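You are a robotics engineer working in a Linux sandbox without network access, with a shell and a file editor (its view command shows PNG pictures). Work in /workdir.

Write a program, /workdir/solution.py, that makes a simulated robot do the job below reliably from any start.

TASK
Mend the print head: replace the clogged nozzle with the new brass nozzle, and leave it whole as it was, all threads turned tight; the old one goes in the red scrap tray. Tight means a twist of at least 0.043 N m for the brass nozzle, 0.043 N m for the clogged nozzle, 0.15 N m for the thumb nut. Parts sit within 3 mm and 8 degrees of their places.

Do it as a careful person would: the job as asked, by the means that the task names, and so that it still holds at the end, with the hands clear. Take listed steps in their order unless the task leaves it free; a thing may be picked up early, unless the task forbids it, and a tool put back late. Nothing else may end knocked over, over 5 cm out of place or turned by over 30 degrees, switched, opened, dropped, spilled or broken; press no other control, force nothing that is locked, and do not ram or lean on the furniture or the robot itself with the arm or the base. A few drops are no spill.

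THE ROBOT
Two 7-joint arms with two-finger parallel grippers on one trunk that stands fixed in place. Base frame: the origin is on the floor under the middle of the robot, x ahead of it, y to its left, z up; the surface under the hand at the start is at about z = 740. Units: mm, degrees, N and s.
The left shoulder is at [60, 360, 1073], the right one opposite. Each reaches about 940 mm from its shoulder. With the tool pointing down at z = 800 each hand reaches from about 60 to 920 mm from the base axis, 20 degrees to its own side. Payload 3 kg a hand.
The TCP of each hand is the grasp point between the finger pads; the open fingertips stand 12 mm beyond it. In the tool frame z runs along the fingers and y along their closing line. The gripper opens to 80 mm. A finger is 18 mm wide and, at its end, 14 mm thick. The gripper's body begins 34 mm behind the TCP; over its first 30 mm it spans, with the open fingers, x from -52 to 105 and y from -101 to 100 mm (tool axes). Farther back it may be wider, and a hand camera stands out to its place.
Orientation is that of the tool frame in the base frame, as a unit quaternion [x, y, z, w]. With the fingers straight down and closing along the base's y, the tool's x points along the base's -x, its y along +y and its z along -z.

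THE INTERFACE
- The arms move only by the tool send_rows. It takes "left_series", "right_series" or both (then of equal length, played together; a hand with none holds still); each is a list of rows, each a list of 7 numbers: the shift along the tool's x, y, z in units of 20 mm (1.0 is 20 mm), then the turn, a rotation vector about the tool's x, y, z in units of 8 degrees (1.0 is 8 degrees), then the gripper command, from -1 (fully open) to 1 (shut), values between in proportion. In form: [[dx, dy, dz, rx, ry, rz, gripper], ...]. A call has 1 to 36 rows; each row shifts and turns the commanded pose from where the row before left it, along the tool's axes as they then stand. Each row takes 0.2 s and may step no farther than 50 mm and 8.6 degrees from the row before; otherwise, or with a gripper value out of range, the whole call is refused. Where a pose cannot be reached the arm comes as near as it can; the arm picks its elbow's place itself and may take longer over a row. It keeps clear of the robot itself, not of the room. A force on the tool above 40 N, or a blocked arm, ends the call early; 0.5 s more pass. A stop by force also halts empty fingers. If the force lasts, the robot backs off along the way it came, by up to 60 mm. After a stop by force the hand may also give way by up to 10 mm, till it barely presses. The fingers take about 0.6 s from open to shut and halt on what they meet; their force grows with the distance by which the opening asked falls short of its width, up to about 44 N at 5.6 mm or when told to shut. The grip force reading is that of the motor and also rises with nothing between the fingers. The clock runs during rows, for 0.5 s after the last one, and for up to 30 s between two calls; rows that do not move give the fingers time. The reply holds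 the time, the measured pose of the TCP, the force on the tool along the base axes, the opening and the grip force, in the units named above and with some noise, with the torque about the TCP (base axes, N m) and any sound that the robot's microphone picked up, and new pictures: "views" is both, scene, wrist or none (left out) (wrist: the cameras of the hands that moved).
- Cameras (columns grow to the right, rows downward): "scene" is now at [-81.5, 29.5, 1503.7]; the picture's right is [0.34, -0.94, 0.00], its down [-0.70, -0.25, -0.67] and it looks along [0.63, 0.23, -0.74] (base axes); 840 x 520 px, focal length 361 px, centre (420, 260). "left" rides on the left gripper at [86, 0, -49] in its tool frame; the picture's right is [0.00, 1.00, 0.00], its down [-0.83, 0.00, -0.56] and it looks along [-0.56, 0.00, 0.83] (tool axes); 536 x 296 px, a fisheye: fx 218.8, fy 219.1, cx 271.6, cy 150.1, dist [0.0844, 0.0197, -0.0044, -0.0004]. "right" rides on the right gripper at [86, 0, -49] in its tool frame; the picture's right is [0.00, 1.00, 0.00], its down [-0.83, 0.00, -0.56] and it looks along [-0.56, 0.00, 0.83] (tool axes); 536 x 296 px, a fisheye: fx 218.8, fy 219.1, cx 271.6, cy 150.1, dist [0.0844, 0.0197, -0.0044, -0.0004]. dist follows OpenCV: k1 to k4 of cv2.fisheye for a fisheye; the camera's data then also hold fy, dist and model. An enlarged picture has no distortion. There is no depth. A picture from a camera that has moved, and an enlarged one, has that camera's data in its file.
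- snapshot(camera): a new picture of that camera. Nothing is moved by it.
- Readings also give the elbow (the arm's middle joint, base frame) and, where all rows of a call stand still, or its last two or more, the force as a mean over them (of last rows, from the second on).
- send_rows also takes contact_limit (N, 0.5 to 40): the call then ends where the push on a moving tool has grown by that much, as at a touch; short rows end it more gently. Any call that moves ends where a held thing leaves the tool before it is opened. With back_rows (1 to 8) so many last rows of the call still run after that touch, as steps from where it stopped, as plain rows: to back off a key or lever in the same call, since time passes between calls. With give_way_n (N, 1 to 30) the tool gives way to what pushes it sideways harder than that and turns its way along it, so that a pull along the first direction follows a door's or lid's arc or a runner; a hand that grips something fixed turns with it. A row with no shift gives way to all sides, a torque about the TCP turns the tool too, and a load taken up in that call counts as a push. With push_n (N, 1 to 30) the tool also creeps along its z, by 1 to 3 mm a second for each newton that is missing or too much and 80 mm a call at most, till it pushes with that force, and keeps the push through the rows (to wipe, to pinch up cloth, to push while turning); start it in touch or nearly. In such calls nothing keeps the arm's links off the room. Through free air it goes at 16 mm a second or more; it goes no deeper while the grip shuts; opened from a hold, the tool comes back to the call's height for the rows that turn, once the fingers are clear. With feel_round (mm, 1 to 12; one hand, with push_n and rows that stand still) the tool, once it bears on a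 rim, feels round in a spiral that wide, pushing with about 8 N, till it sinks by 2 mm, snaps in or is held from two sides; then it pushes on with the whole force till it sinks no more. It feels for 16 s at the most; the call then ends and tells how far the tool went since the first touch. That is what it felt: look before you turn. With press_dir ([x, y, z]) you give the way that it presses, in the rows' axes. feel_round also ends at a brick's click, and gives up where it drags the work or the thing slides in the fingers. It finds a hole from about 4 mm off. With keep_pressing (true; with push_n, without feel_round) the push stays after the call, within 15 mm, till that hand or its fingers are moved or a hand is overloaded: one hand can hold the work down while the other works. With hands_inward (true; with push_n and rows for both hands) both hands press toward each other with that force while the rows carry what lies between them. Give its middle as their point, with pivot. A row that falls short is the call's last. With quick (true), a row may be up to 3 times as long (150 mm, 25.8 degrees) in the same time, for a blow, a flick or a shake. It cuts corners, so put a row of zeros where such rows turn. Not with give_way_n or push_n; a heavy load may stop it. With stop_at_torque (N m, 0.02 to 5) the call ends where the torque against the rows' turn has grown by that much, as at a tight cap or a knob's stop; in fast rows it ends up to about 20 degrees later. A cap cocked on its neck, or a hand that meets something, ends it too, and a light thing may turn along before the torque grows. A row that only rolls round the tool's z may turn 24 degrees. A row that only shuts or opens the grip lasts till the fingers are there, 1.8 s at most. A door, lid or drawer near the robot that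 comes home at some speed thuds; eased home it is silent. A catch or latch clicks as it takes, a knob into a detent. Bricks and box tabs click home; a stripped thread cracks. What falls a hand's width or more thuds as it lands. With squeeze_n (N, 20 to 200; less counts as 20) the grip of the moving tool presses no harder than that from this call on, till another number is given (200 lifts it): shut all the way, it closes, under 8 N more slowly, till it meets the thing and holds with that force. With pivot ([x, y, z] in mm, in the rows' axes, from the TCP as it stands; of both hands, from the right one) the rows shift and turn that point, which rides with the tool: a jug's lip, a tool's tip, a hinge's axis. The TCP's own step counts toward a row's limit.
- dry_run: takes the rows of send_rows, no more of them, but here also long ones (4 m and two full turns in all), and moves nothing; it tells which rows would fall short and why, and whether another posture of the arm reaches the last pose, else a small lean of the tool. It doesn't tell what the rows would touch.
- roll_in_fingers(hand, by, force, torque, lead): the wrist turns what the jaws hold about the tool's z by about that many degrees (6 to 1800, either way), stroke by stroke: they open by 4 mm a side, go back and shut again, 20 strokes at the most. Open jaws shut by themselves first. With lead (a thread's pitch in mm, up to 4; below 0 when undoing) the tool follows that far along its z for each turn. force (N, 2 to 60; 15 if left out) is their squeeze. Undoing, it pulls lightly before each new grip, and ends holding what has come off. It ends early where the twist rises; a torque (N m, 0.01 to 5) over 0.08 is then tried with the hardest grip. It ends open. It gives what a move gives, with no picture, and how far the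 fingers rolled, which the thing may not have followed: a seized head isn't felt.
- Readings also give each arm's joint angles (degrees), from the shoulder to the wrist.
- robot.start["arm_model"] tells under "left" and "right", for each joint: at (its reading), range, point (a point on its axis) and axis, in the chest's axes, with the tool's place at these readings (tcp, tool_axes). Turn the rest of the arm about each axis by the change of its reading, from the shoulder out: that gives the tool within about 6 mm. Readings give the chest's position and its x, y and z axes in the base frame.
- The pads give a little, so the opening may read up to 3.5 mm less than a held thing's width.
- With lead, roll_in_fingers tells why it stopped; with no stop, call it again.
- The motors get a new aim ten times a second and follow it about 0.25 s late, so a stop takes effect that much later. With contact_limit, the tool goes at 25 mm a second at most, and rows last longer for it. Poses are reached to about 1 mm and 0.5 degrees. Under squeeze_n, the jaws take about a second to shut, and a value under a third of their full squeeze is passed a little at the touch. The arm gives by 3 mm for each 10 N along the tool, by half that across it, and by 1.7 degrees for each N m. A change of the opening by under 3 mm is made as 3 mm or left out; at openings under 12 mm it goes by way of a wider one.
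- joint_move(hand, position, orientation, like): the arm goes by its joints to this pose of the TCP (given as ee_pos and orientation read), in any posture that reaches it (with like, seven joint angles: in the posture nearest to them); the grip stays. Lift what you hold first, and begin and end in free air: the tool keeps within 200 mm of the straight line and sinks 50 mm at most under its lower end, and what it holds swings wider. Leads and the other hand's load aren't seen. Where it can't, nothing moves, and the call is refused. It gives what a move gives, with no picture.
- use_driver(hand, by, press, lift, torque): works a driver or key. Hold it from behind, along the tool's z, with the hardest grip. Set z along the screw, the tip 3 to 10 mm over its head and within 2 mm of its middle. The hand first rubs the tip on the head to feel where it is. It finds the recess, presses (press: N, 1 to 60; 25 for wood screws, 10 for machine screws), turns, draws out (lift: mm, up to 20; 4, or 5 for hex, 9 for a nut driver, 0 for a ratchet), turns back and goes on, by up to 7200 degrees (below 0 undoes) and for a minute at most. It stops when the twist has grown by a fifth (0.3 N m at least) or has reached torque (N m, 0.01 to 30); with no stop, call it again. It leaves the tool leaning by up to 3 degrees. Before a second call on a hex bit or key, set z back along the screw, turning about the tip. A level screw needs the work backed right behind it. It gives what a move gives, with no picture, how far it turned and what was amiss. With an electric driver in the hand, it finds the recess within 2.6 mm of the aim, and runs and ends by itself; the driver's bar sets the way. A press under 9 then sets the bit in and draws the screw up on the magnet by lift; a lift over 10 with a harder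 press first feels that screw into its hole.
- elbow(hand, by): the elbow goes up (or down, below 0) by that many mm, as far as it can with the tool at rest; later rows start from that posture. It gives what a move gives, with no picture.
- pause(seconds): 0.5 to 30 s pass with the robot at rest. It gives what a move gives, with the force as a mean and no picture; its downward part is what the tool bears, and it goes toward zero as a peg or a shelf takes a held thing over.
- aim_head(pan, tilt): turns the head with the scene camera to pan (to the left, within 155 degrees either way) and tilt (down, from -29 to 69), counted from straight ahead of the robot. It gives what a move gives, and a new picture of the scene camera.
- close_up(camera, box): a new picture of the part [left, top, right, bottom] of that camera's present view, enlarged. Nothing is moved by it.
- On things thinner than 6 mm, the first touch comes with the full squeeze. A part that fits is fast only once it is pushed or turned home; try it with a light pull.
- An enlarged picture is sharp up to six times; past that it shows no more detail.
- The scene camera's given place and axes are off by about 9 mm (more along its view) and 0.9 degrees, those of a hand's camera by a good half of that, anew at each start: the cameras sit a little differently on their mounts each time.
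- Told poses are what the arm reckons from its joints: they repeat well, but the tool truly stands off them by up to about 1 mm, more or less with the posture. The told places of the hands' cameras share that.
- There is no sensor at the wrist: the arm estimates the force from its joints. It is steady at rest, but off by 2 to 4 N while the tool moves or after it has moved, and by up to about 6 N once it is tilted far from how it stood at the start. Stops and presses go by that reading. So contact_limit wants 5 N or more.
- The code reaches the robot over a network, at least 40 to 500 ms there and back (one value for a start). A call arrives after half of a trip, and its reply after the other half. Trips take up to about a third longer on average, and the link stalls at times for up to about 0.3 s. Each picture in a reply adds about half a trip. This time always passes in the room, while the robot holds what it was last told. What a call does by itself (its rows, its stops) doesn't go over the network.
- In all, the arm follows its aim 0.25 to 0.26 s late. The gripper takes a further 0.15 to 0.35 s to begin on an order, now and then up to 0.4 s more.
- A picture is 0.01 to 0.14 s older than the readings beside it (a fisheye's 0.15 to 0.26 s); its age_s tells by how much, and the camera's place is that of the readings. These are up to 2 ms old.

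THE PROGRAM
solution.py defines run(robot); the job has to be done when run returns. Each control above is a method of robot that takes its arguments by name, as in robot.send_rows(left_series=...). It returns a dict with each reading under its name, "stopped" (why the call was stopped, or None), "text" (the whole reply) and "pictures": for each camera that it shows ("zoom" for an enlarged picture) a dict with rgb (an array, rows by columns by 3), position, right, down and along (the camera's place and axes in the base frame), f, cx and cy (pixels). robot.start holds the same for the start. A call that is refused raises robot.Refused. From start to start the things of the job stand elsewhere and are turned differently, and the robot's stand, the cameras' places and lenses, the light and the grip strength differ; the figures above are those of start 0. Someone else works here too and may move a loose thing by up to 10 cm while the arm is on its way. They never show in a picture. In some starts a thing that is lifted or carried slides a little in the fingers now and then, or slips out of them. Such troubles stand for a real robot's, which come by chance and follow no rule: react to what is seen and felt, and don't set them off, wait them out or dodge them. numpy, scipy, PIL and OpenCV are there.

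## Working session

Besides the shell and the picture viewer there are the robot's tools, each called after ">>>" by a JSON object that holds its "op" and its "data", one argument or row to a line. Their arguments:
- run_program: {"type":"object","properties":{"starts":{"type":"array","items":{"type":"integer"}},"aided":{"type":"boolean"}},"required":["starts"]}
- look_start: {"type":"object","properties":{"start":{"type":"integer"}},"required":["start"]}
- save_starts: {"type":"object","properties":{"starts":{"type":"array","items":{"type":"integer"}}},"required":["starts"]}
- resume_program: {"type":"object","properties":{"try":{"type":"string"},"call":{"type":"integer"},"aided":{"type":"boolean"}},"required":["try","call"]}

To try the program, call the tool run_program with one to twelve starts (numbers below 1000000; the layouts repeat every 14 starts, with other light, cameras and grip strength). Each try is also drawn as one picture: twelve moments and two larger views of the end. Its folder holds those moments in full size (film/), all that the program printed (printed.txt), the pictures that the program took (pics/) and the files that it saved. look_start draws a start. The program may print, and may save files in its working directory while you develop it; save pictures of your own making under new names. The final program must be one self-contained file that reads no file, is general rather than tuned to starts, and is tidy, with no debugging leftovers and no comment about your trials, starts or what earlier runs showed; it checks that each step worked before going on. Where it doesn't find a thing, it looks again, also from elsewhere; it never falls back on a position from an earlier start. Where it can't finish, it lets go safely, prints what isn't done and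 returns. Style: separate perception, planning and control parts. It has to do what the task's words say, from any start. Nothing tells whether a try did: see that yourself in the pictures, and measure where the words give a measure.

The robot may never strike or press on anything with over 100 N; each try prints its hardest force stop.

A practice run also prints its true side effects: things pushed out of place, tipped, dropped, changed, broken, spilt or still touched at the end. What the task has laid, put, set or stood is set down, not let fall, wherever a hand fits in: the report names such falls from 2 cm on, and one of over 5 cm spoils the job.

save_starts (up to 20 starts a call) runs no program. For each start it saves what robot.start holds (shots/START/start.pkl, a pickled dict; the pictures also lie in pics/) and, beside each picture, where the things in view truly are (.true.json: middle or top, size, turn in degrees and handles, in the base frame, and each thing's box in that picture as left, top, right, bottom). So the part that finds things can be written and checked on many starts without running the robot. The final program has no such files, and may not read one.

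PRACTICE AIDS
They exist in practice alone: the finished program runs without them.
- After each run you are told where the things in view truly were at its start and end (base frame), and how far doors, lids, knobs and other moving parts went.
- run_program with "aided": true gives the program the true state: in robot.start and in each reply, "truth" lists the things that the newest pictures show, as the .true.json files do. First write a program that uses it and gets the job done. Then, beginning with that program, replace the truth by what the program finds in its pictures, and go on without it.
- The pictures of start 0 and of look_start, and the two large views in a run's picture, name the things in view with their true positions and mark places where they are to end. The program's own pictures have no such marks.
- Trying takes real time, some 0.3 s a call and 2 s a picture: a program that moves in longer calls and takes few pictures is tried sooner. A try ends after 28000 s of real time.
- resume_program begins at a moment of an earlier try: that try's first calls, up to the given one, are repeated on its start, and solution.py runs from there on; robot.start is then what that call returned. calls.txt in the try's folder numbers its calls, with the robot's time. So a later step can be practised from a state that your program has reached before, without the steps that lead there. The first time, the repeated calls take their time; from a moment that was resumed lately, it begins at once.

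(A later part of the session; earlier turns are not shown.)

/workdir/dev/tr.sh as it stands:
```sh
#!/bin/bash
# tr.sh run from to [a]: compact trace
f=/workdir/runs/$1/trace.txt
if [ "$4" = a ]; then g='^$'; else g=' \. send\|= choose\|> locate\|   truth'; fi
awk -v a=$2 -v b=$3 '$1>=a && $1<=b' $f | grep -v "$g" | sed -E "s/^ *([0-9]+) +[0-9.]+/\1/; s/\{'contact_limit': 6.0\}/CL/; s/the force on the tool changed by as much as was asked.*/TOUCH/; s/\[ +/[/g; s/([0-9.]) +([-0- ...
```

```bash
cd /workdir && W=200 dev/tr.sh 040_start104 316 400 a | grep -v "= choose\| send l [12] " | head -64; cat dev/show.py
```

```text
319     . send l 7 CL [580.7 19.6 765.8] s165 l0 w 37.0 F [-0.2 -1.7 0.5]
320     . send l 6 CL [579.7 20.5 759.1] s165 l-0 w 37.0 F [-0.3 -1.8 1.3]
320    = lower left [579.8 19.7 759.7]z[0 0 -100]y165 2 -> -0.61
320   = descend  -> <c0.0 [579.8 19.7 759.7] s165 l-0 w37 q[32,37,2,110,-2,33,19]>
322   . send l 6  [579.8 20.4 790.9] s165 l-0 w 24.4 F [0.7 -1.2 -0.2]
322  = pick  -> True
322  > seat left nut
323   = in_hand pic324 nut [-0.4 0. 18.3]z[0 0 -100]y45 -> ([-0.4 0.2 18.3]z[0 0 -100]y48 True)
323      truth [580.0, 21.0, 780.0] yaw 75.0 tilt 0 mine [580.3 20.5 781.2] tilt 0.1 intool [0. 0.6 10.9]
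324   . send l 13  [579. 20.1 859.6] s165 l-0 w 0.0 F [1.7 -0.2 -0.6] [28 29 6 112 -4 39 21]  the held thing left the tool; the commanded pose is now the {}
324  ! seat Setback('the thumb nut has slipped out of the fingers')
324 ! put_on Setback('the thumb nut has slipped out of the fingers')
324 PRINT Setback: the thumb nut has slipped out of the fingers
324 > back_off
326  . send l 6  [579.1 20.3 893.8] s165 l-0 w 25.9 F [1.1 0.7 -1.2]
326 > take_stock
327  . send l 7  [619. -0.2 1026.2] s180 l-0 w 79.9 F [1.1 -2.8 -1.6]
328  > locate left tray
329     located [638. 149.3 740.6]z[0 0 100]y-151 truth [638.0, 150.0, 751.0] 29.0 0
329  > locate left clogged
330     located [620.2 138.1 751.3]z[88 48 0]y119 truth [636.0, 148.0, 751.0] 119.0 90
330 > put_on nut
330  > find nut
331   = on_seat pic332 nut [680.1 47.7 844.7]z[0 0 100]y90 -> (0.52 0.00)
331      truth [589.0, 17.0, 751.0] yaw 67.0 tilt 53
331   > scan left nut [679.9 -0.3 795.8] 1.50
333    = search pic334 nut 740.82 <lambda> .. 2 -> ((0.33 [582.9 18.4 752.8]z[95 -32 0]y71) (0.27 [591.4 16.3 740.8]z[0 0 100]y52) (0.26 [592.3 16.9 757.9]z[0 0 -100]y53) (0.25 [591.7 16.4 757.9]z[0 0
333       truth [589.0, 17.0, 751.0] yaw 67.0 tilt 53 mine [591. 15.6 752.8] tilt 90.0
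334    = search pic335 nut 744.82 <lambda> .. 2 -> ((0.00 [675.6 140.1 744.8]z[0 0 100]y61) (0.00 [684. 137.1 744.8]z[0 0 100]y46) (0.00 [683.1 139.6 761.9]z[0 0 -100]y76) (0.00 [678.7 143.2 761.9]z[0
334       truth [589.0, 17.0, 751.0] yaw 67.0 tilt 53 mine [675.6 140.1 753.4] tilt 0.0
335    = search pic336 nut 744.82 <lambda> .. 2 -> ((0.00 [596.6 145.6 744.8]z[0 0 100]y86) (0.00 [595.3 152.5 744.8]z[0 0 100]y71) (0.00 [587.8 147.5 761.9]z[0 0 -100]y86) (0.00 [587.8 147.8 761.9]z[
335       truth [589.0, 17.0, 751.0] yaw 67.0 tilt 53 mine [596.6 145.6 753.4] tilt 0.0
335   = scan  -> False
335   > scan left nut [678.9 -230.3 740.8] 2.20
336   = scan  -> False
336   > scan left nut [680.9 229.7 740.8] 2.20
338    = search pic339 nut 740.82 <lambda> .. 2 -> ((0.32 [582.8 18.5 752.8]z[94 -33 0]y71) (0.29 [578.3 17.8 752.8]z[98 -18 0]y80) (0.27 [592.3 16.9 757.9]z[0 0 -100]y53) (0.27 [591.5 16.6 757.9]z[0 
338       truth [589.0, 17.0, 751.0] yaw 67.0 tilt 53 mine [590.9 15.6 752.8] tilt 90.0
339    = search pic340 nut 744.82 <lambda> .. 2 -> ((0.00 [587. 143.2 744.8]z[0 0 100]y100) (0.00 [594.3 154.4 744.8]z[0 0 100]y85) (0.00 [585.3 146.9 761.9]z[0 0 -100]y100) (0.00 [587.7 146.1 761.9]z
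339       truth [589.0, 17.0, 751.0] yaw 67.0 tilt 53 mine [587. 143.2 753.4] tilt 0.0
340    = search pic341 nut 744.82 <lambda> .. 2 -> ((0.00 [671.5 137.2 744.8]z[0 0 100]y47) (0.00 [678. 142.9 744.8]z[0 0 100]y76) (0.00 [683.6 139.7 761.9]z[0 0 -100]y76) (0.00 [685.6 138.6 761.9]z[0
340       truth [589.0, 17.0, 751.0] yaw 67.0 tilt 53 mine [671.5 137.2 753.4] tilt 0.0
340   = scan  -> False
341   . send l 20  [690.4 40.1 955.4] s90 l-0 w 79.9 F [-0.2 -3.5 0.9] [14 36 16 86 -10 60 -58]
344   = on_seat pic345 nut [680.1 47.7 844.7]z[0 0 100]y90 -> (7.65 0.01)
344      truth [589.0, 17.0, 751.0] yaw 67.0 tilt 53
344   > scan left nut [680.1 39.7 795.8] 1.50
346    = search pic347 nut 740.82 <lambda> .. 2 -> ((0.36 [589.8 15.2 740.8]z[0 0 100]y-132) (0.35 [589.9 15.1 740.8]z[0 0 100]y-95) (0.32 [587.5 12.4 757.9]z[0 0 -100]y-93) (0.32 [587.5 12.5 757.9]z[
346       truth [589.0, 17.0, 751.0] yaw 67.0 tilt 53 mine [589.8 15.2 749.4] tilt 0.0
347    = search pic348 nut 744.82 <lambda> .. 2 -> ((0.00 [614.7 128.6 744.8]z[0 0 100]y174) (0.00 [610.8 126.9 744.8]z[0 0 100]y-171) (0.00 [613.1 128.6 761.9]z[0 0 -100]y174) (0.00 [612.3 128.6 761.
347       truth [589.0, 17.0, 751.0] yaw 67.0 tilt 53 mine [614.7 128.6 753.4] tilt 0.0
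348    = search pic349 nut 744.82 <lambda> .. 2 -> ()
348       truth [589.0, 17.0, 751.0] yaw 67.0 tilt 53
348   = scan  -> False
348   > scan left nut [679.1 -190.3 740.8] 2.20
350    = search pic351 nut 740.82 <lambda> .. 2 -> ((0.36 [589.8 15.1 740.8]z[0 0 100]y-96) (0.36 [589.8 15.3 740.8]z[0 0 100]y-133) (0.31 [587.5 12.6 757.9]z[0 0 -100]y-139) (0.30 [600.9 18.5 752.8]z
350       truth [589.0, 17.0, 751.0] yaw 67.0 tilt 53 mine [589.8 15.1 749.4] tilt 0.0
350   = scan  -> False
350   > scan left nut [681.1 269.7 740.8] 2.20
352    = search pic353 nut 740.82 <lambda> .. 2 -> ((0.34 [589.8 15.3 740.8]z[0 0 100]y-135) (0.32 [587.4 12.5 757.9]z[0 0 -100]y-138) (0.31 [601. 18.8 752.8]z[-95 -31 0]y-72) (0.30 [587.4 12.5 757.9]
352       truth [589.0, 17.0, 751.0] yaw 67.0 tilt 53 mine [589.8 15.3 749.4] tilt 0.0
353    = search pic354 nut 744.82 <lambda> .. 2 -> ((0.00 [609.7 135.8 744.8]z[0 0 100]y173) (0.00 [613.3 128.4 744.8]z[0 0 100]y-172) (0.00 [608.3 136.4 761.9]z[0 0 -100]y173) (0.00 [611.3 129.3 761.
353       truth [589.0, 17.0, 751.0] yaw 67.0 tilt 53 mine [609.7 135.8 753.4] tilt 0.0
354    = search pic355 nut 744.82 <lambda> .. 2 -> ((0.00 [655.2 139.5 744.8]z[0 0 100]y-176) (0.00 [657.2 138.8 744.8]z[0 0 100]y169) (0.00 [655. 136.5 761.9]z[0 0 -100]y154) (0.00 [656.9 139.5 761.9
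exec(open('/workdir/dev/lib.py').read())
# show.py run:n ... [R=mm]
def crop(im,v,p,r):
    c=v.project(p).astype(int); im=cv2.copyMakeBorder(im,r+400,r+400,r+400,r+400,0); return im[c[1]+400:c[1]+400+2*r,c[0]+400:c[0]+400+2*r].copy()
ims=[]; R=30
for a in sys.argv[1:]:
    if a.startswith('R='): R=float(a[2:]); continue
    run,ns=a.split(':')
    for n in ns.split(','):
        r=[r for r in recs(run) if r['n']==int(n)][0]; v=view_of(r); k=KINDS[r['kind']]
        if r['f']=='search': q,pose=r['res'][0]
        elif r['f']=='locate': q,pose=refine(v,k,r['res'])[0],r['res']
        elif r['f']=='in_hand': q,pose=float(r['res'][1]),jaws(v,k)@r['res'][0]
        else: q,pose=r['res'][1],r['arg'][0]@shift(z=r['res'][0])
        p=moved(pose,k.middle); rr=int(R*v.focal/length(p-at(v.eye))); im=cv2.resize(crop(overlay(v,k,pose),v,p,rr),(310,310),interpolation=cv2.INTER_CUBIC)
        cv2.putText(im,f"{run[9:]}/{n} {r['f'][:4]} {q:.2f}",(3,22),0,0.7,(255,255,0),2); ims.append(im)
mont(ims,'/workdir/pics/m.png',5,310)
```

```bash
cd /workdir && ls && wc -l src/*.py && cat src/a_head.py
```

```text
__pycache__
build.sh
dev
pics
runs
shots
solution.py
src
start0
  243 src/a_head.py
  405 src/b_percep.py
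  491 src/c_plan.py
  205 src/d_ctrl.py
  477 src/e_job.py
 1821 total
"""Replace the clogged nozzle of the print head and put the head together again.

Lengths are in mm and angles in degrees. A pose is a 4 x 4 matrix, in the base frame unless said otherwise.
The file has five parts: geometry, perception, planning, control, and the job itself.
"""
import itertools
from contextlib import suppress
from dataclasses import dataclass, field, replace
from functools import lru_cache, partial
from math import ceil

import cv2
import numpy as np
from scipy.spatial.transform import Rotation

# ======================================================================================================================
# GEOMETRY: poses, and the shapes of the things
# ======================================================================================================================

UP = np.array([0.0, 0.0, 1.0])
TABLE_HEIGHT = 740.0        # roughly; it is measured at the print head
inv = np.linalg.inv


def shift(x=0.0, y=0.0, z=0.0):
    pose = np.eye(4)
    pose[:3, 3] = x, y, z
    return pose


def turn(x=0.0, y=0.0, z=0.0):
    """The pose of a rotation vector."""
    pose = np.eye(4)
    pose[:3, :3] = cv2.Rodrigues(np.radians([float(x), float(y), float(z)]))[0]
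    return pose


def turn_of(pose):
    return Rotation.from_matrix(pose[:3, :3]).as_rotvec(degrees=True)


def nudge(step):
    """The pose of three shifts and three turns."""
    return shift(*step[:3]) @ turn(*step[3:6])


def moved(pose, points):
    return np.asarray(points, float) @ pose[:3, :3].T + pose[:3, 3]


def at(pose):
    return pose[:3, 3].copy()


def put_at(pose, position):
    return shift(*(position - at(pose))) @ pose


def length(vector):
    return float(np.linalg.norm(vector))


def azimuth(vector):
    return float(np.degrees(np.arctan2(vector[1], vector[0])))


def heading(angle):
    return np.array([np.cos(np.radians(angle)), np.sin(np.radians(angle)), 0.0])


def angle_between(a, b):
    return float(np.degrees(np.arccos(np.clip(a @ b / length(a) / length(b), -1, 1))))


def is_near(first, last, distance, angle):
    return length(at(first) - at(last)) < distance and length(turn_of(inv(first) @ last)) < angle


def disc(radius, z, x=0.0, y=0.0, corners=40):
    angles = np.linspace(0, 2 * np.pi, corners, endpoint=False)
    return np.c_[x + radius * np.cos(angles), y + radius * np.sin(angles), np.full(corners, float(z))]


def drum(radius, bottom, top, x=0.0, y=0.0):
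    return np.vstack([disc(radius, bottom, x, y), disc(radius, top, x, y)])


def box(xs, ys, zs):
    return np.array(list(itertools.product(xs, ys, zs)), float)


@dataclass
class Colour:
    """A colour, in terms of the logarithms of red, green and blue."""
    cue: tuple                  # weights whose sum is higher on this colour than beside it
    redness: tuple = (-9, 9)    # the range of red less green
    yellowness: tuple = (-9, 9)     # of green less blue
    brightness: tuple = (0, 9)      # of green
    mirrors: bool = False           # whether it has no colour of its own but that of what is near it

    def covers(self, tones):
        red, green, blue = np.moveaxis(tones, -1, 0)
        tests = ((red - green, self.redness), (green - blue, self.yellowness), (green, self.brightness))
        return np.all([(value > low) & (value < high) for value, (low, high) in tests], axis=0)


TEAL = Colour((-0.7, 0.7, 0), redness=(-9, -0.1), yellowness=(-0.15, 0.4))
RED = Colour((0.45, -0.9, 0.45), redness=(0.6, 9))
BLUE = Colour((-0.7, 0, 0.7), redness=(-9, 0.05), yellowness=(-9, -0.15))
ORANGE = Colour((0.8, -0.2, -0.6), redness=(0.33, 0.9), yellowness=(0.4, 9))
BRASS = Colour((0, 1, -1), redness=(0.1, 0.7), yellowness=(0.6, 9))
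GREY = Colour((-0.7, -0.3, 1), redness=(-0.15, 0.3), yellowness=(-0.15, 0.3))
STEEL = Colour((-0.9, -0.3, 1.5), mirrors=True)
WHITE = Colour((-0.4, 0, 0.8), redness=(-0.15, 0.2), yellowness=(-0.15, 0.24), brightness=(4.7, 9))
DARK = Colour((-0.33, -0.34, -0.33), redness=(-0.2, 0.6), brightness=(0, 4.15))
HOLE = Colour((0.45, -1.05, 0.4))       # whatever shows through a hole in teal
WOOD = Colour((0, 1.3, -1), redness=(-0.06, 0.45), yellowness=(0.12, 0.75), brightness=(4.0, 9))


@dataclass
class Patch:
    """A region of one colour: a union of convex pieces, each given by its corners."""
    colour: Colour
    pieces: list
    facing: int = 0     # +1 or -1 for a flat mark that shows only from above or from below


@dataclass(eq=False)
class Kind:
    """A thing's look, and how it rests on the table. Its z axis points up when it is in use."""
    name: str
    shape: list                 # patches, those in front first; the first one's colour is what catches the eye
    middle: tuple               # the middle of that colour, and where the jaws take the thing
    radius: float               # about the radius of that colour, and half of what the jaws take
    rests: list                 # (pose at the table's origin, the yaws that look different)
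    solids: list = None         # boxes (pose, xs, ys, zs) to keep clear of; the bounding box if left out
    spins: tuple = (0,)         # the turns about its axis that look different and do not matter
    seat: np.ndarray = None     # its pose on the print head
    grip: float = 0.0           # the TCP's height in its frame, for a grip from above
    squeeze: float = 200.0      # N
    entry: float = 0.0          # how far above its seat it is clear of what it sits on
    thread: float = 0.0         # how far above its seat the thread starts
    torque: float = 0.0         # N m, to tighten it with
    corners: np.ndarray = field(init=False)

    def __post_init__(self):
        self.corners = np.vstack([piece for patch in self.shape for piece in patch.pieces])
        if self.solids is None:
            self.solids = [(np.eye(4), *np.c_[self.corners.min(axis=0), self.corners.max(axis=0)])]


ANY_YAW, ONE_YAW = range(0, 360, 15), (0,)
PITCH = 0.8


def lying(radius, middle):
    """A round part on its side, its top toward x."""
    return shift(z=radius) @ turn(y=90) @ shift(z=-middle)


def overturned(height):
    return shift(z=height) @ turn(x=180)


def upright_boxes(*spans):
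    return [(np.eye(4), *span) for span in spans]


def nozzle_kind(name, colour):
    head = [drum(6.4, 20.1, 28.9), np.vstack([drum(3.05, 28.9, 32.7), disc(0.7, 37)])]
    return Kind(name, [Patch(colour, head), Patch(STEEL, [drum(2.2, 0, 20.1)])], (0, 0, 24.5), 6.5,
                [(lying(6.5, 24.5), ANY_YAW)], seat=shift(z=80), grip=35.3, entry=20, thread=6, torque=0.06)


NOZZLES = NEW_NOZZLE, OLD_NOZZLE = nozzle_kind("brass nozzle", BRASS), nozzle_kind("clogged nozzle", DARK)
NUT = Kind("thumb nut",
           [Patch(RED, [drum(11.4, 6.8, 17.1), drum(7.1, 0, 6.8),
                        *(drum(4.27, 6.8, 17.1, *8.36 * heading(a)[:2])[::2] for a in range(0, 360, 45))]),
            Patch(Colour((-0.5, 1, -0.5)), [disc(4.7, 17.1)], 1), Patch(DARK, [disc(2.75, 17.1)], 1),
            Patch(DARK, [disc(2.75, 0)], -1)],
           (0, 0, 11.7), 12.7,
           [(np.eye(4), (0, 15, 30)), (overturned(17.1), (0, 15, 30)), (lying(12, 11.7) @ turn(z=22.5), ANY_YAW)],
           spins=(0, 15, -15), seat=shift(48, 0, 103.9), grip=23.8, entry=10.5, thread=5, torque=0.23)
SOCK = Kind("silicone sock",
            [Patch(BLUE, [np.vstack([drum(11, 0, 22.8), disc(10.4, 23.4)])]),
             Patch(DARK, [disc(4.0, 23.4)], 1), Patch(DARK, [disc(7.7, 0.8)], -1)],
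            (0, 0, 11.7), 11, [(np.eye(4), ONE_YAW), (overturned(23.4), ONE_YAW), (lying(11, 11.7), ANY_YAW)],
            seat=shift(z=88.4), grip=21.6, squeeze=20, entry=29)
DUCT = Kind("fan duct",
            [Patch(TEAL, [np.vstack([drum(24.75, 0, 15.9), disc(24.25, 16.5)]),
                          drum(9.5, 0, 14.25, x=-42), box((-42, 0), (-8.2, 8.2), (0, 13.4)),
                          drum(9.9, 0, 5.7, x=48), box((0, 48), (-7.5, 7.5), (0, 5.7))]),
             Patch(HOLE, [disc(7.8, 16.5)], 1), Patch(DARK, [disc(3.2, 14.25, x=-42)], 1),
             Patch(HOLE, [disc(12, 0)], -1)],
            (0, 0, 8), 25, [(np.eye(4), ANY_YAW), (overturned(16.5), ANY_YAW)],
            upright_boxes(((-24, 24), (-24, 24), (0, 16.5)), ((-52, 0), (-10, 10), (0, 14.3)),
                          ((0, 58), (-10, 10), (0, 6))),
            seat=shift(z=98), grip=15.5, entry=19)
PARTS = (DUCT, SOCK, NUT, *NOZZLES)
TRAY_FLOOR = 4.0
TRAY = Kind("red scrap tray",
            [Patch(RED, [np.vstack([disc(5, z, a * x, b * y, 16) for a in (-1, 1) for b in (-1, 1)
                                    for x, y, z in ((50.4, 35.5, 0), (54.6, 39.6, 23))])])],
            (0, 0, 12), 48, [(np.eye(4), range(0, 180, 10))],
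            upright_boxes(*(((-60, 60), ys, (0, 23)) for ys in ((-45, -39), (39, 45))),
                          *((xs, (-45, 45), (0, 23)) for xs in ((-60, -54), (54, 60)))))
HOLDER = Kind("holder", [Patch(GREY, [drum(14, 0, 24), box((-29, 29), (-7.5, 7.5), (0, 4))])],
              (0, 0, 12), 15, [(np.eye(4), range(0, 180, 15))],
              upright_boxes(((-14, 14), (-14, 14), (0, 25)), ((-29, 29), (-8, 8), (0, 8))))
LEAFLET = Kind("leaflet",
               [Patch(WHITE, [np.vstack([box((0,), (-210, 210), (0,)), box((137,), (-210, 210), (264,))])])],
               (68, 0, 132), 140, [(np.eye(4), range(-88, 89, 8))], [(turn(y=27), (-5, 150), (-218, 218), (0, 302))])

# The print head's frame lies on the table under the nozzle; x runs toward the stud and y toward the fan.
HEAD = Kind("print head",
            [Patch(TEAL, [moved(DUCT.seat, piece) for piece in DUCT.shape[0].pieces]),
             Patch(RED, [drum(12, 110, 121, x=48)]),
             Patch(ORANGE, [box((-65.5, 65.5), (-33, 33), (0, 4)), box((-80, 80), (-7, 7), (0, 4))])],
            (0, 0, 108), 24, [(np.eye(4), range(0, 360, 5))],
            upright_boxes(((-66, 66), (-33, 33), (0, 4)), ((-80, 80), (-7, 7), (0, 8)),         # base plate
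                          ((-52, 52), (-29, 29), (0, 17)), ((-57, 57), (-21, 21), (0, 48)),     # cradle, body
                          ((-12, 12), (-12, 12), (48, 89)), ((-7, 7), (-7, 7), (88, 100)),      # hot end
                          ((-16, 16), (0, 26), (46, 78)),                                       # fan
                          ((-63, -21), (-8, 8), (48, 82)), ((-57, -27), (-8, 8), (82, 98)),     # blower
                          ((-45, -39), (-3, 3), (98, 106)),                                     # pin
                          ((40, 56), (-8, 8), (48, 98)), ((45, 51), (-3, 3), (98, 114))))       # post, stud

CAMERA_ON_TOOL = np.array([85.9, 0.0, -48.2])
FINGERTIP, FINGER_THICKNESS = 12.0, 14.0


def pad_pieces(opening):
    """The two black finger pads, in the tool's frame."""
    profile = ((9.4, -5.7, 8.9), (9.4, 8.6, 8.9), (5.5, 11.5, 8.9), (-5.5, 11.5, 8.9), (-9, 8.6, 8.9), (-9, -5.7, 8))
    return [np.array([(x, side * (opening / 2 + y), z) for x, z, back in profile for y in (0.2, back)])
            for side in (-1, 1)]


def hand_pieces(opening):
    """All that the hand's camera sees of its own hand, in the tool's frame."""
    fingers = [np.vstack([box((-11, 11), side * (opening / 2 + np.array(ys)), (z,)) for ys, z in levels])
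               for side in (-1, 1) for levels in ((((8, 15), 9), ((8, 15), -6)), (((8, 18), -6), ((8, 28), -34)))]
    return [*pad_pieces(opening), *fingers, box((-22, 22), (-101, 101), (-50, -34))]
```

```bash
cd /workdir && cat src/c_plan.py
```

```text
# ======================================================================================================================
# PLANNING: what the arms can reach, what they must keep clear of, and which poses to choose
# ======================================================================================================================

HOVER = 32.0
WARY = 112.0    # the height from which the hand feels its way down into a tight place


def pointing(position, camera_side, lean=0.0):
    """A tool pose: fingers down and the camera toward an azimuth, then the fingers swung that way by lean."""
    return shift(*position) @ turn(z=camera_side) @ turn(x=180) @ turn(y=lean)


def between(first, last, share):
    position = (1 - share) * at(first) + share * at(last)
    return put_at(first @ turn(*share * turn_of(inv(first) @ last)), position)


class Chain:
    """The kinematics of one arm. Joint angles come in rows of seven."""
    STRETCHED = 42.0    # the least bend of the elbow to work with
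    SEEDS = np.array([(20, 35, 0, 95, j5, 55, j7) for j5 in (0, -100, 100) for j7 in (-150, -45, 60)], float)

    def __init__(self, start, side):
        model, chest, tool = start["arm_model"][side], np.eye(4), np.eye(4)
        chest[:3] = np.c_[np.transpose(start["chest axes"]), start["chest position"]]
        tool[:3] = np.c_[Rotation.from_matrix(np.transpose(model["tool_axes"])).as_matrix(), model["tcp"]]
        self.zero, (self.low, self.high) = np.array(model["at"]), np.transpose(model["range"])
        self.points, self.axes = moved(chest, model["point"]), np.array(model["axis"]) @ chest[:3, :3].T
        self.tool, self.shoulder = chest @ tool, self.points[0]
        self.wrist = moved(inv(self.tool), self.points[4])
        self.roll_sign = np.sign(self.axes[6] @ self.tool[:3, 2])
        self.reach = length(self.forward(np.array([(0, 0, 0, self.STRETCHED, 0, 0, 0)]))[1][0, 4] - self.shoulder)

    def may_reach(self, pose):
        """A quick test: whether the wrist, which circles the tool's axis, can be near enough to the shoulder."""
        shoulder = moved(inv(pose), self.shoulder)
        return np.hypot(length(shoulder[:2]) - length(self.wrist[:2]), shoulder[2] - self.wrist[2]) < self.reach

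    def forward(self, joints):
        """The tool's poses, and a point and the direction of each joint's axis."""
        poses, points, axes = np.tile(np.eye(4), (len(joints), 1, 1)), [], []
        for point, axis, angles in zip(self.points, self.axes, (joints - self.zero).T):
            points.append(poses[:, :3] @ np.r_[point, 1])
            axes.append(poses[:, :3, :3] @ axis)
            step = np.tile(np.eye(4), (len(joints), 1, 1))
            step[:, :3, :3] = Rotation.from_rotvec(angles[:, None] * axis, degrees=True).as_matrix()
            step[:, :3, 3] = point - step[:, :3, :3] @ point
            poses = poses @ step
        return poses @ self.tool, np.stack(points, axis=1), np.stack(axes, axis=1)

    def solve(self, goals, joints, steps=36, margin=8):
        """Joint angles for each goal from the given ones, with the elbow up; and which goals they reach."""
        goals, joints = np.array(goals), np.array(joints, float)
        for step in range(steps):
            poses, points, axes = self.forward(joints)
            twist = Rotation.from_matrix(goals[:, :3, :3] @ poses[:, :3, :3].transpose(0, 2, 1)).as_rotvec()
            errors = np.c_[goals[:, :3, 3] - poses[:, :3, 3], 200 * twist]
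            slopes = np.concatenate([np.cross(axes, poses[:, None, :3, 3] - points), 200 * axes], axis=2)
            back = slopes @ inv(slopes.transpose(0, 2, 1) @ slopes + 100 * np.eye(6))
            pull = -joints * (0.05, 0, 0.3, 0, 0.03, 0, 0) * (step < steps - 8)
            pull -= np.einsum("nij,nkj,nk->ni", back, slopes, pull)
            change = np.degrees(np.einsum("nij,nj->ni", back, errors)) + pull
            change *= np.minimum(1, 20 / np.abs(change).max(axis=1, keepdims=True).clip(1e-9))
            joints = np.clip(joints + change, self.low + margin, self.high - margin)
        return joints, (np.linalg.norm(errors, axis=1) < 1) & (joints[:, 3] > self.STRETCHED)

    def strain(self, joints):
        """How near to its limits, to full stretch and to a straight wrist each posture is."""
        limits = ((2 * joints - self.low - self.high) / (self.high - self.low)) ** 8
        stretch, straight = np.maximum(65 - joints[:, 3], 0) / 15, np.maximum(30 - joints[:, 5], 0) / 12
        return limits.sum(axis=1) + (joints[:, 2] / 40) ** 2 + stretch ** 2 + straight ** 2 + (joints[:, 4] / 160) ** 2

    def postures(self, goals, present):
        """The best joint angles for each goal, and their cost, which is infinite where none reach it."""
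        seeds = np.vstack([present, self.SEEDS])
        joints, reached = self.solve(np.repeat(goals, len(seeds), axis=0), np.tile(seeds, (len(goals), 1)))
        costs = np.where(reached, self.strain(joints) + np.abs(joints - present).max(axis=1) / 200, np.inf)
        best = np.arange(len(goals)) * len(seeds) + costs.reshape(len(goals), -1).argmin(axis=1)
        return joints[best], costs[best]

    def roll_to_start(self, joints, way):
        """The roll about the tool's z that leaves the last joint room for a half turn that way."""
        return self.roll_sign * ((self.low[6] + self.high[6]) / 2 - joints[6]) - 90 * way

    def links(self, joints):
        """Balls (x, y, z, radius) round the wrist and the forearm in each posture."""
        points = self.forward(joints)[1]
        forearm = [points[:, 4] + share * (points[:, 3] - points[:, 4]) for share in (0, 0.25, 0.5, 0.75, 1)]
        return np.pad(np.stack(forearm, axis=1), ((0, 0), (0, 0), (0, 1)), constant_values=80)


def balls_on(xs, ys, zs, spacing, radius):
    """Balls (x, y, z, radius) on the faces of a box."""
    spans = [np.linspace(*span, 2 + int(abs(span[1] - span[0]) / spacing)) for span in (xs, ys, zs)]
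    points = box(*spans)
    points = points[np.any((points == points.min(axis=0)) | (points == points.max(axis=0)), axis=1)]
    return np.c_[points, np.full(len(points), radius)]


@lru_cache(maxsize=2)
def body_balls(tight=False):
    """Balls on the hand's body, camera and wrist, in the tool's frame; their radii are the margins to keep."""
    boxes = (((-22, 22), (-101, 101), (-34, -50)), ((-32, 32), (-101, 101), (-50, -105)),
             ((-53, -28), (-18, 18), (-50, -88)), ((28, 108), (-15, 15), (-46, -80)))
    wrist = [(x, y, z, 58) for z in (-130, -170, -210, -250) for x, y in ((0, 0), (25, 25), (25, -25))]
    return np.vstack([wrist, *(balls_on(*spans, *((4, 2) if tight else (10, 6))) for spans in boxes)])


@lru_cache(maxsize=128)
def tool_balls(opening, tight=False):
    """Balls on the whole hand. The tight ones are many, and keep no more margin than the hand's errors need."""
    levels = (((0, FINGER_THICKNESS), (-6, FINGERTIP)), ((7, 20), (-18, -6)), ((12, 28), (-34, -18)))
    fingers = [balls_on((-9, 9), side * (opening / 2 + np.array(ys)), zs, 3 if tight else 7, 2)
               for side in (-1, 1) for ys, zs in levels]
    return np.vstack([body_balls(tight), *fingers])


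def jaw_balls(opening):
    """Balls on the space between the fingertips."""
    return balls_on((-9, 9), (-opening / 2, opening / 2), (FINGERTIP - 1, FINGERTIP), 7, 2)


def travel_balls(opening, load, held):
    """The hand as it sweeps through the room: nothing may pass between its fingers, and it has its load."""
    corners = moved(held, load.corners[::3]) if load else np.zeros((0, 3))
    return np.vstack([tool_balls(round(opening)), jaw_balls(opening), np.c_[corners, np.full(len(corners), 4)]])


def carried(pose, balls):
    return np.c_[moved(pose, balls[:, :3]), balls[:, 3]]


class Room:
    """What is known of the table and the things on it."""

    def __init__(self, table):
        self.table = table
        self.places = {}            # the pose of each thing that is not in a hand and not lost
        self.map = None

    def seat(self, kind):
        return self.places[HEAD] @ kind.seat

    def is_on_head(self, kind):
        if kind.seat is None or kind not in self.places:
            return False
        aside = moved(inv(self.seat(kind)) @ self.places[kind], kind.middle)[:2]
        return length(aside) < 10 and self.places[kind][2, 3] > self.table + 60

    def loose(self):
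        """The things on the table that can be moved, the tray first."""
        return [kind for kind in (TRAY, *PARTS) if kind in self.places and not self.is_on_head(kind)]

    def neighbours(self, kind):
        """The loose parts that lie close enough to a thing to be in the fingers' way."""
        ball = np.r_[moved(self.places[kind], kind.middle), kind.radius][None]
        return [other for other in self.loose()
                if other not in (kind, TRAY) and self.gaps(ball, set(self.places) - {other})[0] < 30]

    def is_about(self, point):
        """Whether a point is on the part of the table where the job's things may be."""
        x, y, _ = moved(inv(self.places[HEAD]), point)
        return abs(x) < 480 and -430 < y < 230 and self.map.read(self.map.top, point)

    def floor_at(self, point):
        """The height of what a thing rests on at a point: the table, or the tray's floor."""
        return self.table + TRAY_FLOOR * self.is_in_tray(point)

    def is_in_tray(self, point):
        return TRAY in self.places and bool(np.all(np.abs(moved(inv(self.places[TRAY]), point)[:2]) < (56, 41)))

    def solids(self, without=()):
        return [(pose @ frame, np.array(spans, float)) for kind, pose in self.places.items() if kind not in without
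                for frame, *spans in kind.solids]

    def screens(self, kind):
        """Convex pieces to leave out of pictures in looking for a thing on the table: the others, and its seat."""
        solids = self.solids([kind] if kind is NUT else [kind, TRAY])
        if kind.seat is not None:
            solids += [(self.seat(kind) @ shift(z=kind.thread) @ frame, spans) for frame, *spans in kind.solids]
        return [moved(pose, box(*spans)) for pose, spans in solids]

    def gaps(self, balls, without=()):
        """The gap between each ball and the nearest thing."""
        gaps = np.full(len(balls), np.inf)
        for pose, spans in self.solids(without):
            outside = np.abs(moved(inv(pose), balls[:, :3]) - spans.mean(axis=1)) - np.ptp(spans, axis=1) / 2
            gaps = np.minimum(gaps, np.linalg.norm(np.maximum(outside, 0), axis=1) - balls[:, 3])
        return gaps

    def clearance(self, balls, without=()):
        """The least gap between balls and things; below zero where they overlap, or where one sinks into the table."""
        return min(self.gaps(balls, without).min(), -1 if self.is_sunk(balls) else np.inf)

    def is_clear(self, pose, balls, without=(), margin=0):
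        """Whether balls carried to a pose keep clear of things. A few of them are tried first, which mostly tells."""
        few = balls[::1 + len(balls) // 300]
        return all(self.clearance(carried(pose, some), without) > margin for some in (few, balls))

    def has_room_for(self, kind, pose):
        """Whether a thing can be at a pose: on the table, and not inside what is fixed there."""
        middle, loose = moved(pose, kind.middle), set(self.places) - {HEAD, HOLDER}
        return self.is_about(middle) and self.gaps(np.r_[middle, 0.6 * kind.radius][None], loose | {kind})[0] > 0

    def is_sunk(self, balls):
        return np.min(balls[:, 2] - balls[:, 3]) < self.table - 3

    def space(self, points):
        """How far the bare table reaches round the spot under each point."""
        balls = np.c_[points[:, :2], np.tile((self.table + 3, 0), (len(points), 1))]
        return np.minimum(self.gaps(balls), self.map.read(self.map.bare, points))


@dataclass
class Option:
    """A tool pose to go down to from straight above."""
    cost: float
    pose: np.ndarray
    opening: float
    rise: float = HOVER
    joints: np.ndarray = None
    target: np.ndarray = None       # where the held thing is to be
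    margin: float = 0.0             # the clearance wanted beyond the usual one
    tight: bool = False             # whether less than the usual one has to do

    @property
    def hover(self):
        return shift(z=self.rise) @ self.pose


def choose(room, chain, present, options, without=(), suits=lambda option: True):
    """The cheapest option that suits and that the arm reaches, clear of things all the way down. Or None."""
    def clear_ones():
        near = (option for option in sorted(options, key=lambda option: option.cost) if chain.may_reach(option.pose))
        for option in itertools.islice(near, 9000):
            balls = tool_balls(round(option.opening), option.tight)
            way = (shift(z=rise) @ option.pose for rise in np.linspace(0, option.rise, 1 + ceil(option.rise / 16)))
            if all(room.is_clear(pose, balls, without, option.margin) for pose in way) and suits(option):
                yield option

    candidates = clear_ones()
    for _ in range(8):
        group = list(itertools.islice(candidates, 24))
        if not group:
            break
        joints, costs = chain.postures([option.pose for option in group], present)
        upper, reached = chain.solve([option.hover for option in group], joints, steps=10)
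        clear = [room.clearance(links) > 0 for links in chain.links(joints)]
        costs = np.where(reached & clear, costs + [option.cost for option in group], np.inf)
        best = costs.argmin()
        if np.isfinite(costs[best]):
            return replace(group[best], cost=costs[best], joints=upper[best])
    return None


def route(room, chain, start, present, goal, joints, balls):
    """Tool poses that lead from start to goal clear of things: up, across by the joints, and down. Or None."""
    def gap(pose):
        return room.clearance(carried(pose, balls))

    allowed = min(0, gap(start), gap(goal)) - 0.5
    for height, back in ((-np.inf, 0), *itertools.product((170, 215, 300), (0,)), (215, 120), (320, 150)):
        ends = [put_at(pose, np.r_[at(pose)[:2] - back * heading(azimuth(at(pose) - chain.shoulder))[:2],
                                   max(pose[2, 3], room.table + height)]) for pose in (start, goal)]
        (first, last), reached = chain.solve(ends, [present, joints], steps=8, margin=0)
        if not reached.all() and height > 0:
            continue
        shares = np.linspace(0, 1, 2 + int(max(np.abs(last - first).max() / 5, length(at(ends[1]) - at(ends[0])) / 22)))
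        postures = first + shares[:, None] * (last - first)
        poses = chain.forward(postures)[0]
        errors = inv(poses[0]) @ ends[0], inv(poses[-1]) @ ends[1]
        across = [pose @ between(*errors, share) for pose, share in zip(poses, shares)]
        climbs = [shift(z=end[2, 3] - pose[2, 3]) @ pose for pose, end in zip((start, goal), ends)]
        legs = [between(a, b, share)
                for a, b in ((start, climbs[0]), (climbs[0], ends[0]), (ends[1], climbs[1]), (climbs[1], goal))
                for share in np.linspace(0, 1, 2 + int(length(at(a) - at(b)) / 15))]
        lowest = min(start[2, 3], goal[2, 3], room.table + 70) - 3
        margins = np.minimum(12, 4 * np.minimum(np.arange(len(across)), np.arange(len(across))[::-1])) - 0.5
        if (all(gap(pose) > allowed for pose in legs)
                and all(gap(pose) > margin and pose[2, 3] > lowest for margin, pose in zip(margins, across))
                and all(room.clearance(links) > -10 for links in chain.links(postures))):
            return [climbs[0], *across, climbs[1], goal]
    return None


def stands(pose):
    return angle_between(pose[:3, 2], UP) < 25


def lies(pose):
    return abs(angle_between(pose[:3, 2], UP) - 90) < 35


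def above_floor(room, pose):
    """The tool pose, raised if need be so that its fingertips stay clear of what is under them."""
    lowest = moved(pose, box((-9, 9), (0,), (FINGERTIP,)))[:, 2].min()
    return shift(z=max(0.0, room.floor_at(at(pose)) + 1.6 - lowest)) @ pose


def top_grips(room, kind, pose, leans=(0,)):
    """Grips on a thing that stands, across its axis; on the duct, across its length too."""
    sides = azimuth(pose[:3, 0]) + np.array((0, 180) if kind is DUCT else range(0, 360, 45 if kind is NUT else 15))
    height = kind.grip - kind.thread * (pose[2, 3] < room.table + 60)
    pad = moved(pose, (0, 0, height - 7) if stands(pose) else kind.middle)
    grips = [(lean, above_floor(room, pointing(pad, side, lean) @ shift(z=-7))) for side in sides for lean in leans]
    return [Option(abs(lean) / 10 + extra, grip, 2 * kind.radius + play)
            for lean, grip in grips for play, extra in ((12, 0), (7, 3))]


def side_grips(room, kind, pose, skews, leans):
    """Grips on a thing that lies. With no skew, the jaws close across it and the camera is on the side of its top."""
    options, size = [], np.ptp(kind.corners[:, 2])
    for skew, lean in itertools.product(skews, leans):
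        slant = abs((skew + 90) % 180 - 90)
        lengthwise = slant > 60
        pad = moved(pose, (0, 0, size / 2) if lengthwise else kind.middle)
        width = 2 * kind.radius + (size - 2 * kind.radius) * min(1.0, slant / 60)
        cost = abs(lean + 10) / 15 + (2 + (90 - slant) / 10 if lengthwise else slant / 10)
        grip = above_floor(room, pointing(pad, azimuth(pose[:3, 2]) + skew, lean) @ shift(z=-4))
        options += [Option(cost + extra, grip, width + play) for play, extra in ((14, 0), (7, 1))]
    return options


def mounting_grips(chain, room, kind, pose):
    """Grips from which an arm can take the thing straight onto its seat; if it has no thread, the way round it was."""
    if kind in NOZZLES:
        return side_grips(room, kind, pose, (0,), (-10, -5, 0, -17, -24)) if lies(pose) else []
    grips = top_grips(room, kind, pose) if stands(pose) else []
    if kind.thread or not grips:
        return grips
    tools = [room.seat(kind) @ inv(pose) @ grip.pose for grip in grips]
    costs = chain.postures([shift(z=kind.entry + 12) @ tool for tool in tools], chain.zero)[1]
    return [replace(grip, cost=grip.cost + cost) for grip, tool, cost in zip(grips, tools, costs)
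            if np.isfinite(cost) and room.is_clear(tool, tool_balls(round(grip.opening)), PARTS)]


def any_grips(room, kind, pose):
    """All plain grips on a thing; on one that has fallen over, best those from which it can be set upright."""
    leans = (0, 10, -10, 20, -20, 30, 40, 45, 50)
    grips = side_grips(room, kind, pose, range(0, 360, 5), leans) if lies(pose) else top_grips(room, kind, pose, leans)
    if kind in (NUT, SOCK, DUCT) and not stands(pose):
        for grip in grips:
            grip.cost += min(cost for cost, _ in attitudes(kind, inv(grip.pose) @ pose, (-20, 45)))
    return grips


def tight_grips(room, kind, pose):
    """Grips with little room round the hand; also those in which a finger of the wide open hand draws the thing in."""
    middle, options = moved(pose, kind.middle), []
    corners = moved(pose, kind.corners) - middle
    for side, offset in itertools.product(range(0, 360, 5), (0, -5, 5)):
        closing = heading(side - 90)
        extent = corners[np.abs(corners @ heading(side) - offset) < 12] @ closing
        low, high = extent.min() - 3, extent.max() + 3
        for opening, aside in ((high - low, (high + low) / 2), (80, high - 40), (80, low + 40)):
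            if high - low > 80 or not room.has_room_for(kind, shift(*aside * closing) @ pose):
                continue
            pad = middle + offset * heading(side) + aside * closing
            for lean, margin in itertools.product((0, 2, 4, 6, 10, 20, 30, 40, 50, 55), (0, 2)):
                grip = above_floor(room, pointing(pad, side, lean) @ shift(z=-4))
                cost = (high - low) / 10 + abs(offset) / 3 + lean / 30 - 2 * margin
                options.append(Option(cost, grip, opening, WARY, margin=margin, tight=True))
    return options


def sweeps(room, chain, kind, pose):
    """Strokes of the wide open hand in which the back of one finger pushes a thing away from the print head."""
    def tool_at(point, side):
        tools = (above_floor(room, pointing(point * (1, 1, 0), side, lean) @ shift(z=-FINGERTIP))
                 for lean in (*range(12), 15, 20, 30))
        tool = next(filter(chain.may_reach, tools), None)
        return tool if tool is not None and room.is_clear(tool, tool_balls(80, True), [kind]) else None

    middle, options = moved(pose, kind.middle), []
    corners = moved(pose, kind.corners) - middle
    for side, finger, offset, veer in itertools.product(range(0, 360, 3), (-1, 1), range(-6, 7, 2), range(-20, 21, 10)):
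        facing, across = finger * heading(side - 90), heading(side)
        course = heading(azimuth(facing) + veer)
        if angle_between(course, (middle - at(room.places[HEAD])) * (1, 1, 0)) > 85:
            continue
        back = 3 - np.min(corners[np.abs(corners @ across - offset) < 12] @ facing)
        start = middle + offset * across - back * course - (40 + FINGER_THICKNESS) * facing
        stations = (tool_at(start + way * course, side) for way in range(0, 46, 3))
        path = list(itertools.takewhile(lambda tool: tool is not None, stations))
        if len(path) > 6:
            freedom = room.gaps(np.r_[middle + at(path[-1]) - at(path[0]) + 45 * UP, 0][None], [kind])[0]
            cost = abs(offset) / 8 - len(path) / 2 - freedom / 4
            options.append(Option(cost, path[0], 80, WARY, target=path[-1], tight=True))
    return options


def attitudes(kind, held, leans=range(-25, 81, 5)):
    """(cost, attitude) for the ways to set a held thing down: a nozzle as flat as can be, the rest as upright."""
    poses = [pointing((0, 0, 0), 0, lean) @ held for lean in leans]
    tilts = [angle_between(pose[:3, 2], UP) for pose in poses]
    if kind in NOZZLES:
        return [(abs(tilt - 90) / 30 + abs(lean) / 60, pose) for tilt, lean, pose in zip(tilts, leans, poses)]
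    upright = [(0.0, np.eye(4))] if tilts[np.argmin(np.abs(leans))] < 15 else []
    return upright or [(tilt / 4, pose) for tilt, pose in zip(tilts, poses)]


def seatings(room, kind, held):
    """Tool poses that bring a held thing to its seat, or to the start of its thread."""
    options = []
    for spin in (0,) if kind is DUCT else range(-180, 180, 10):
        target = room.seat(kind) @ shift(z=kind.thread) @ turn(z=spin)
        options.append(Option(0 if kind.thread else abs(spin) / 2, target @ inv(held), 2 * kind.radius + 8,
                              kind.entry - kind.thread + 12, target=target))
    return options


def resting(room, kind, pose, spot):
    """The pose moved so that the thing's middle is over the spot and its lowest point on what is under it."""
    pose = shift(*spot - moved(pose, kind.middle)) @ pose
    return shift(z=room.floor_at(spot) - moved(pose, kind.corners)[:, 2].min()) @ pose


def settled(room, kind, pose):
    """The pose that a thing tips into when it is let go on the table."""
    tilt, middle = angle_between(pose[:3, 2], UP), moved(pose, kind.middle)
    tip = min((angle_between(rest[:3, 2], UP) - tilt for rest, _ in kind.rests), key=abs)
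    return resting(room, kind, turn(*tip * heading(azimuth(pose[:3, 2]) + 90)) @ pose, middle)


def placings(room, kind, held, spots):
    """Tool poses that set a held thing down at one of the (cost, spot)s; a nozzle best pointing at the robot."""
    options, head = [], room.places[HEAD]
    for (extra, attitude), yaw in itertools.product(attitudes(kind, held), range(0, 360, 30)):
        target = resting(room, kind, turn(z=yaw) @ attitude, at(head))
        tool = target @ inv(held)
        if room.is_sunk(carried(tool, body_balls())):
            continue
        extra += angle_between((target[:3, 2] if kind is NEW_NOZZLE else tool[:3, 0]), head[:3, 1]) / 150
        for cost, spot in spots:
            step = shift(*np.r_[spot[:2], room.floor_at(spot)] - at(head))
            pose = above_floor(room, step @ tool)
            options.append(Option(cost + extra, pose, 2 * kind.radius + 12, target=step @ target))
    return options


def tray_placings(room, kind, held):
    spots = [(np.hypot(x, y) / 25, moved(room.places[TRAY], (x, y, 0))) for x in (-24, 0, 24) for y in (-12, 0, 12)]
    return placings(room, kind, held, spots)


def table_placings(room, kind, held, shoulder):
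    """Placings on bare table, best in front of the print head and within easy reach of the given shoulder."""
    grid = box(range(-340, 341, 20), range(-160, 221, 20), (0,))
    points = moved(room.places[HEAD], grid)
    space = room.space(points)
    costs = (np.hypot(grid[:, 0], grid[:, 1] - 60) / 100 + np.maximum(0, 70 - space) / 20 + (grid[:, 1] < 0)
             + np.maximum(0, np.linalg.norm((points - shoulder)[:, :2], axis=1) - 620) / 40)
    spots = [(costs[k], points[k]) for k in np.argsort(costs) if space[k] > 40 and not room.is_in_tray(points[k])][:50]
    options = [replace(option, margin=5) for option in placings(room, kind, held, spots)]
    if kind is DUCT and options:
        space = room.space(np.vstack([moved(option.target, kind.corners[::9]) for option in options]))
        options = list(itertools.compress(options, space.reshape(len(options), -1).min(axis=1) > 14))
    return options


CLOSE_OVER = (0, 0, 170)
LOOKOUTS = (((0, 60, 285), 90), ((40, -10, 215), 0), ((-40, -10, 215), 180),
            ((200, 50, 230), 90), ((-200, 50, 230), 90))


def lookouts(room, chain, position, camera_side):
    """Tool poses near one of LOOKOUTS, which are places and camera sides in the print head's frame."""
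    head = room.places[HEAD]
    point = moved(head, position)
    homeward, side = heading(azimuth(chain.shoulder - point)), azimuth(head[:3, 0]) + camera_side
    return [Option(abs(swing) / 10 + back / 20, pointing(point + back * homeward, side + swing), 80, 0)
            for swing in (0, 20, -20) for back in (0, 40, 90, 150, 220)]


def parking(chain, pan):
    """A tool pose near the arm's shoulder, out of the way of the scene camera at that pan."""
    outward = np.sign(chain.shoulder[1])
    swing = outward * np.clip(1.8 * (outward * pan - 15), 0, 90)
    return pointing(chain.shoulder + 270 * heading(swing) + 27 * UP, swing + 180)


def effort(room, chain, present):
    """How hard it is for an arm to reach the nut and the nozzle from above, and the bore from the side."""
    sideways = inv(pointing((0, 0, 10.5), 0, -10)) @ NEW_NOZZLE.rests[0][0]
    tasks = [top_grips(room, kind, room.seat(kind)) for kind in (NUT, OLD_NOZZLE)]
    tasks.append(seatings(room, NEW_NOZZLE, sideways))
    options = [choose(room, chain, present, task, PARTS) for task in tasks]
    return sum(option.cost if option else 100 for option in options)
```

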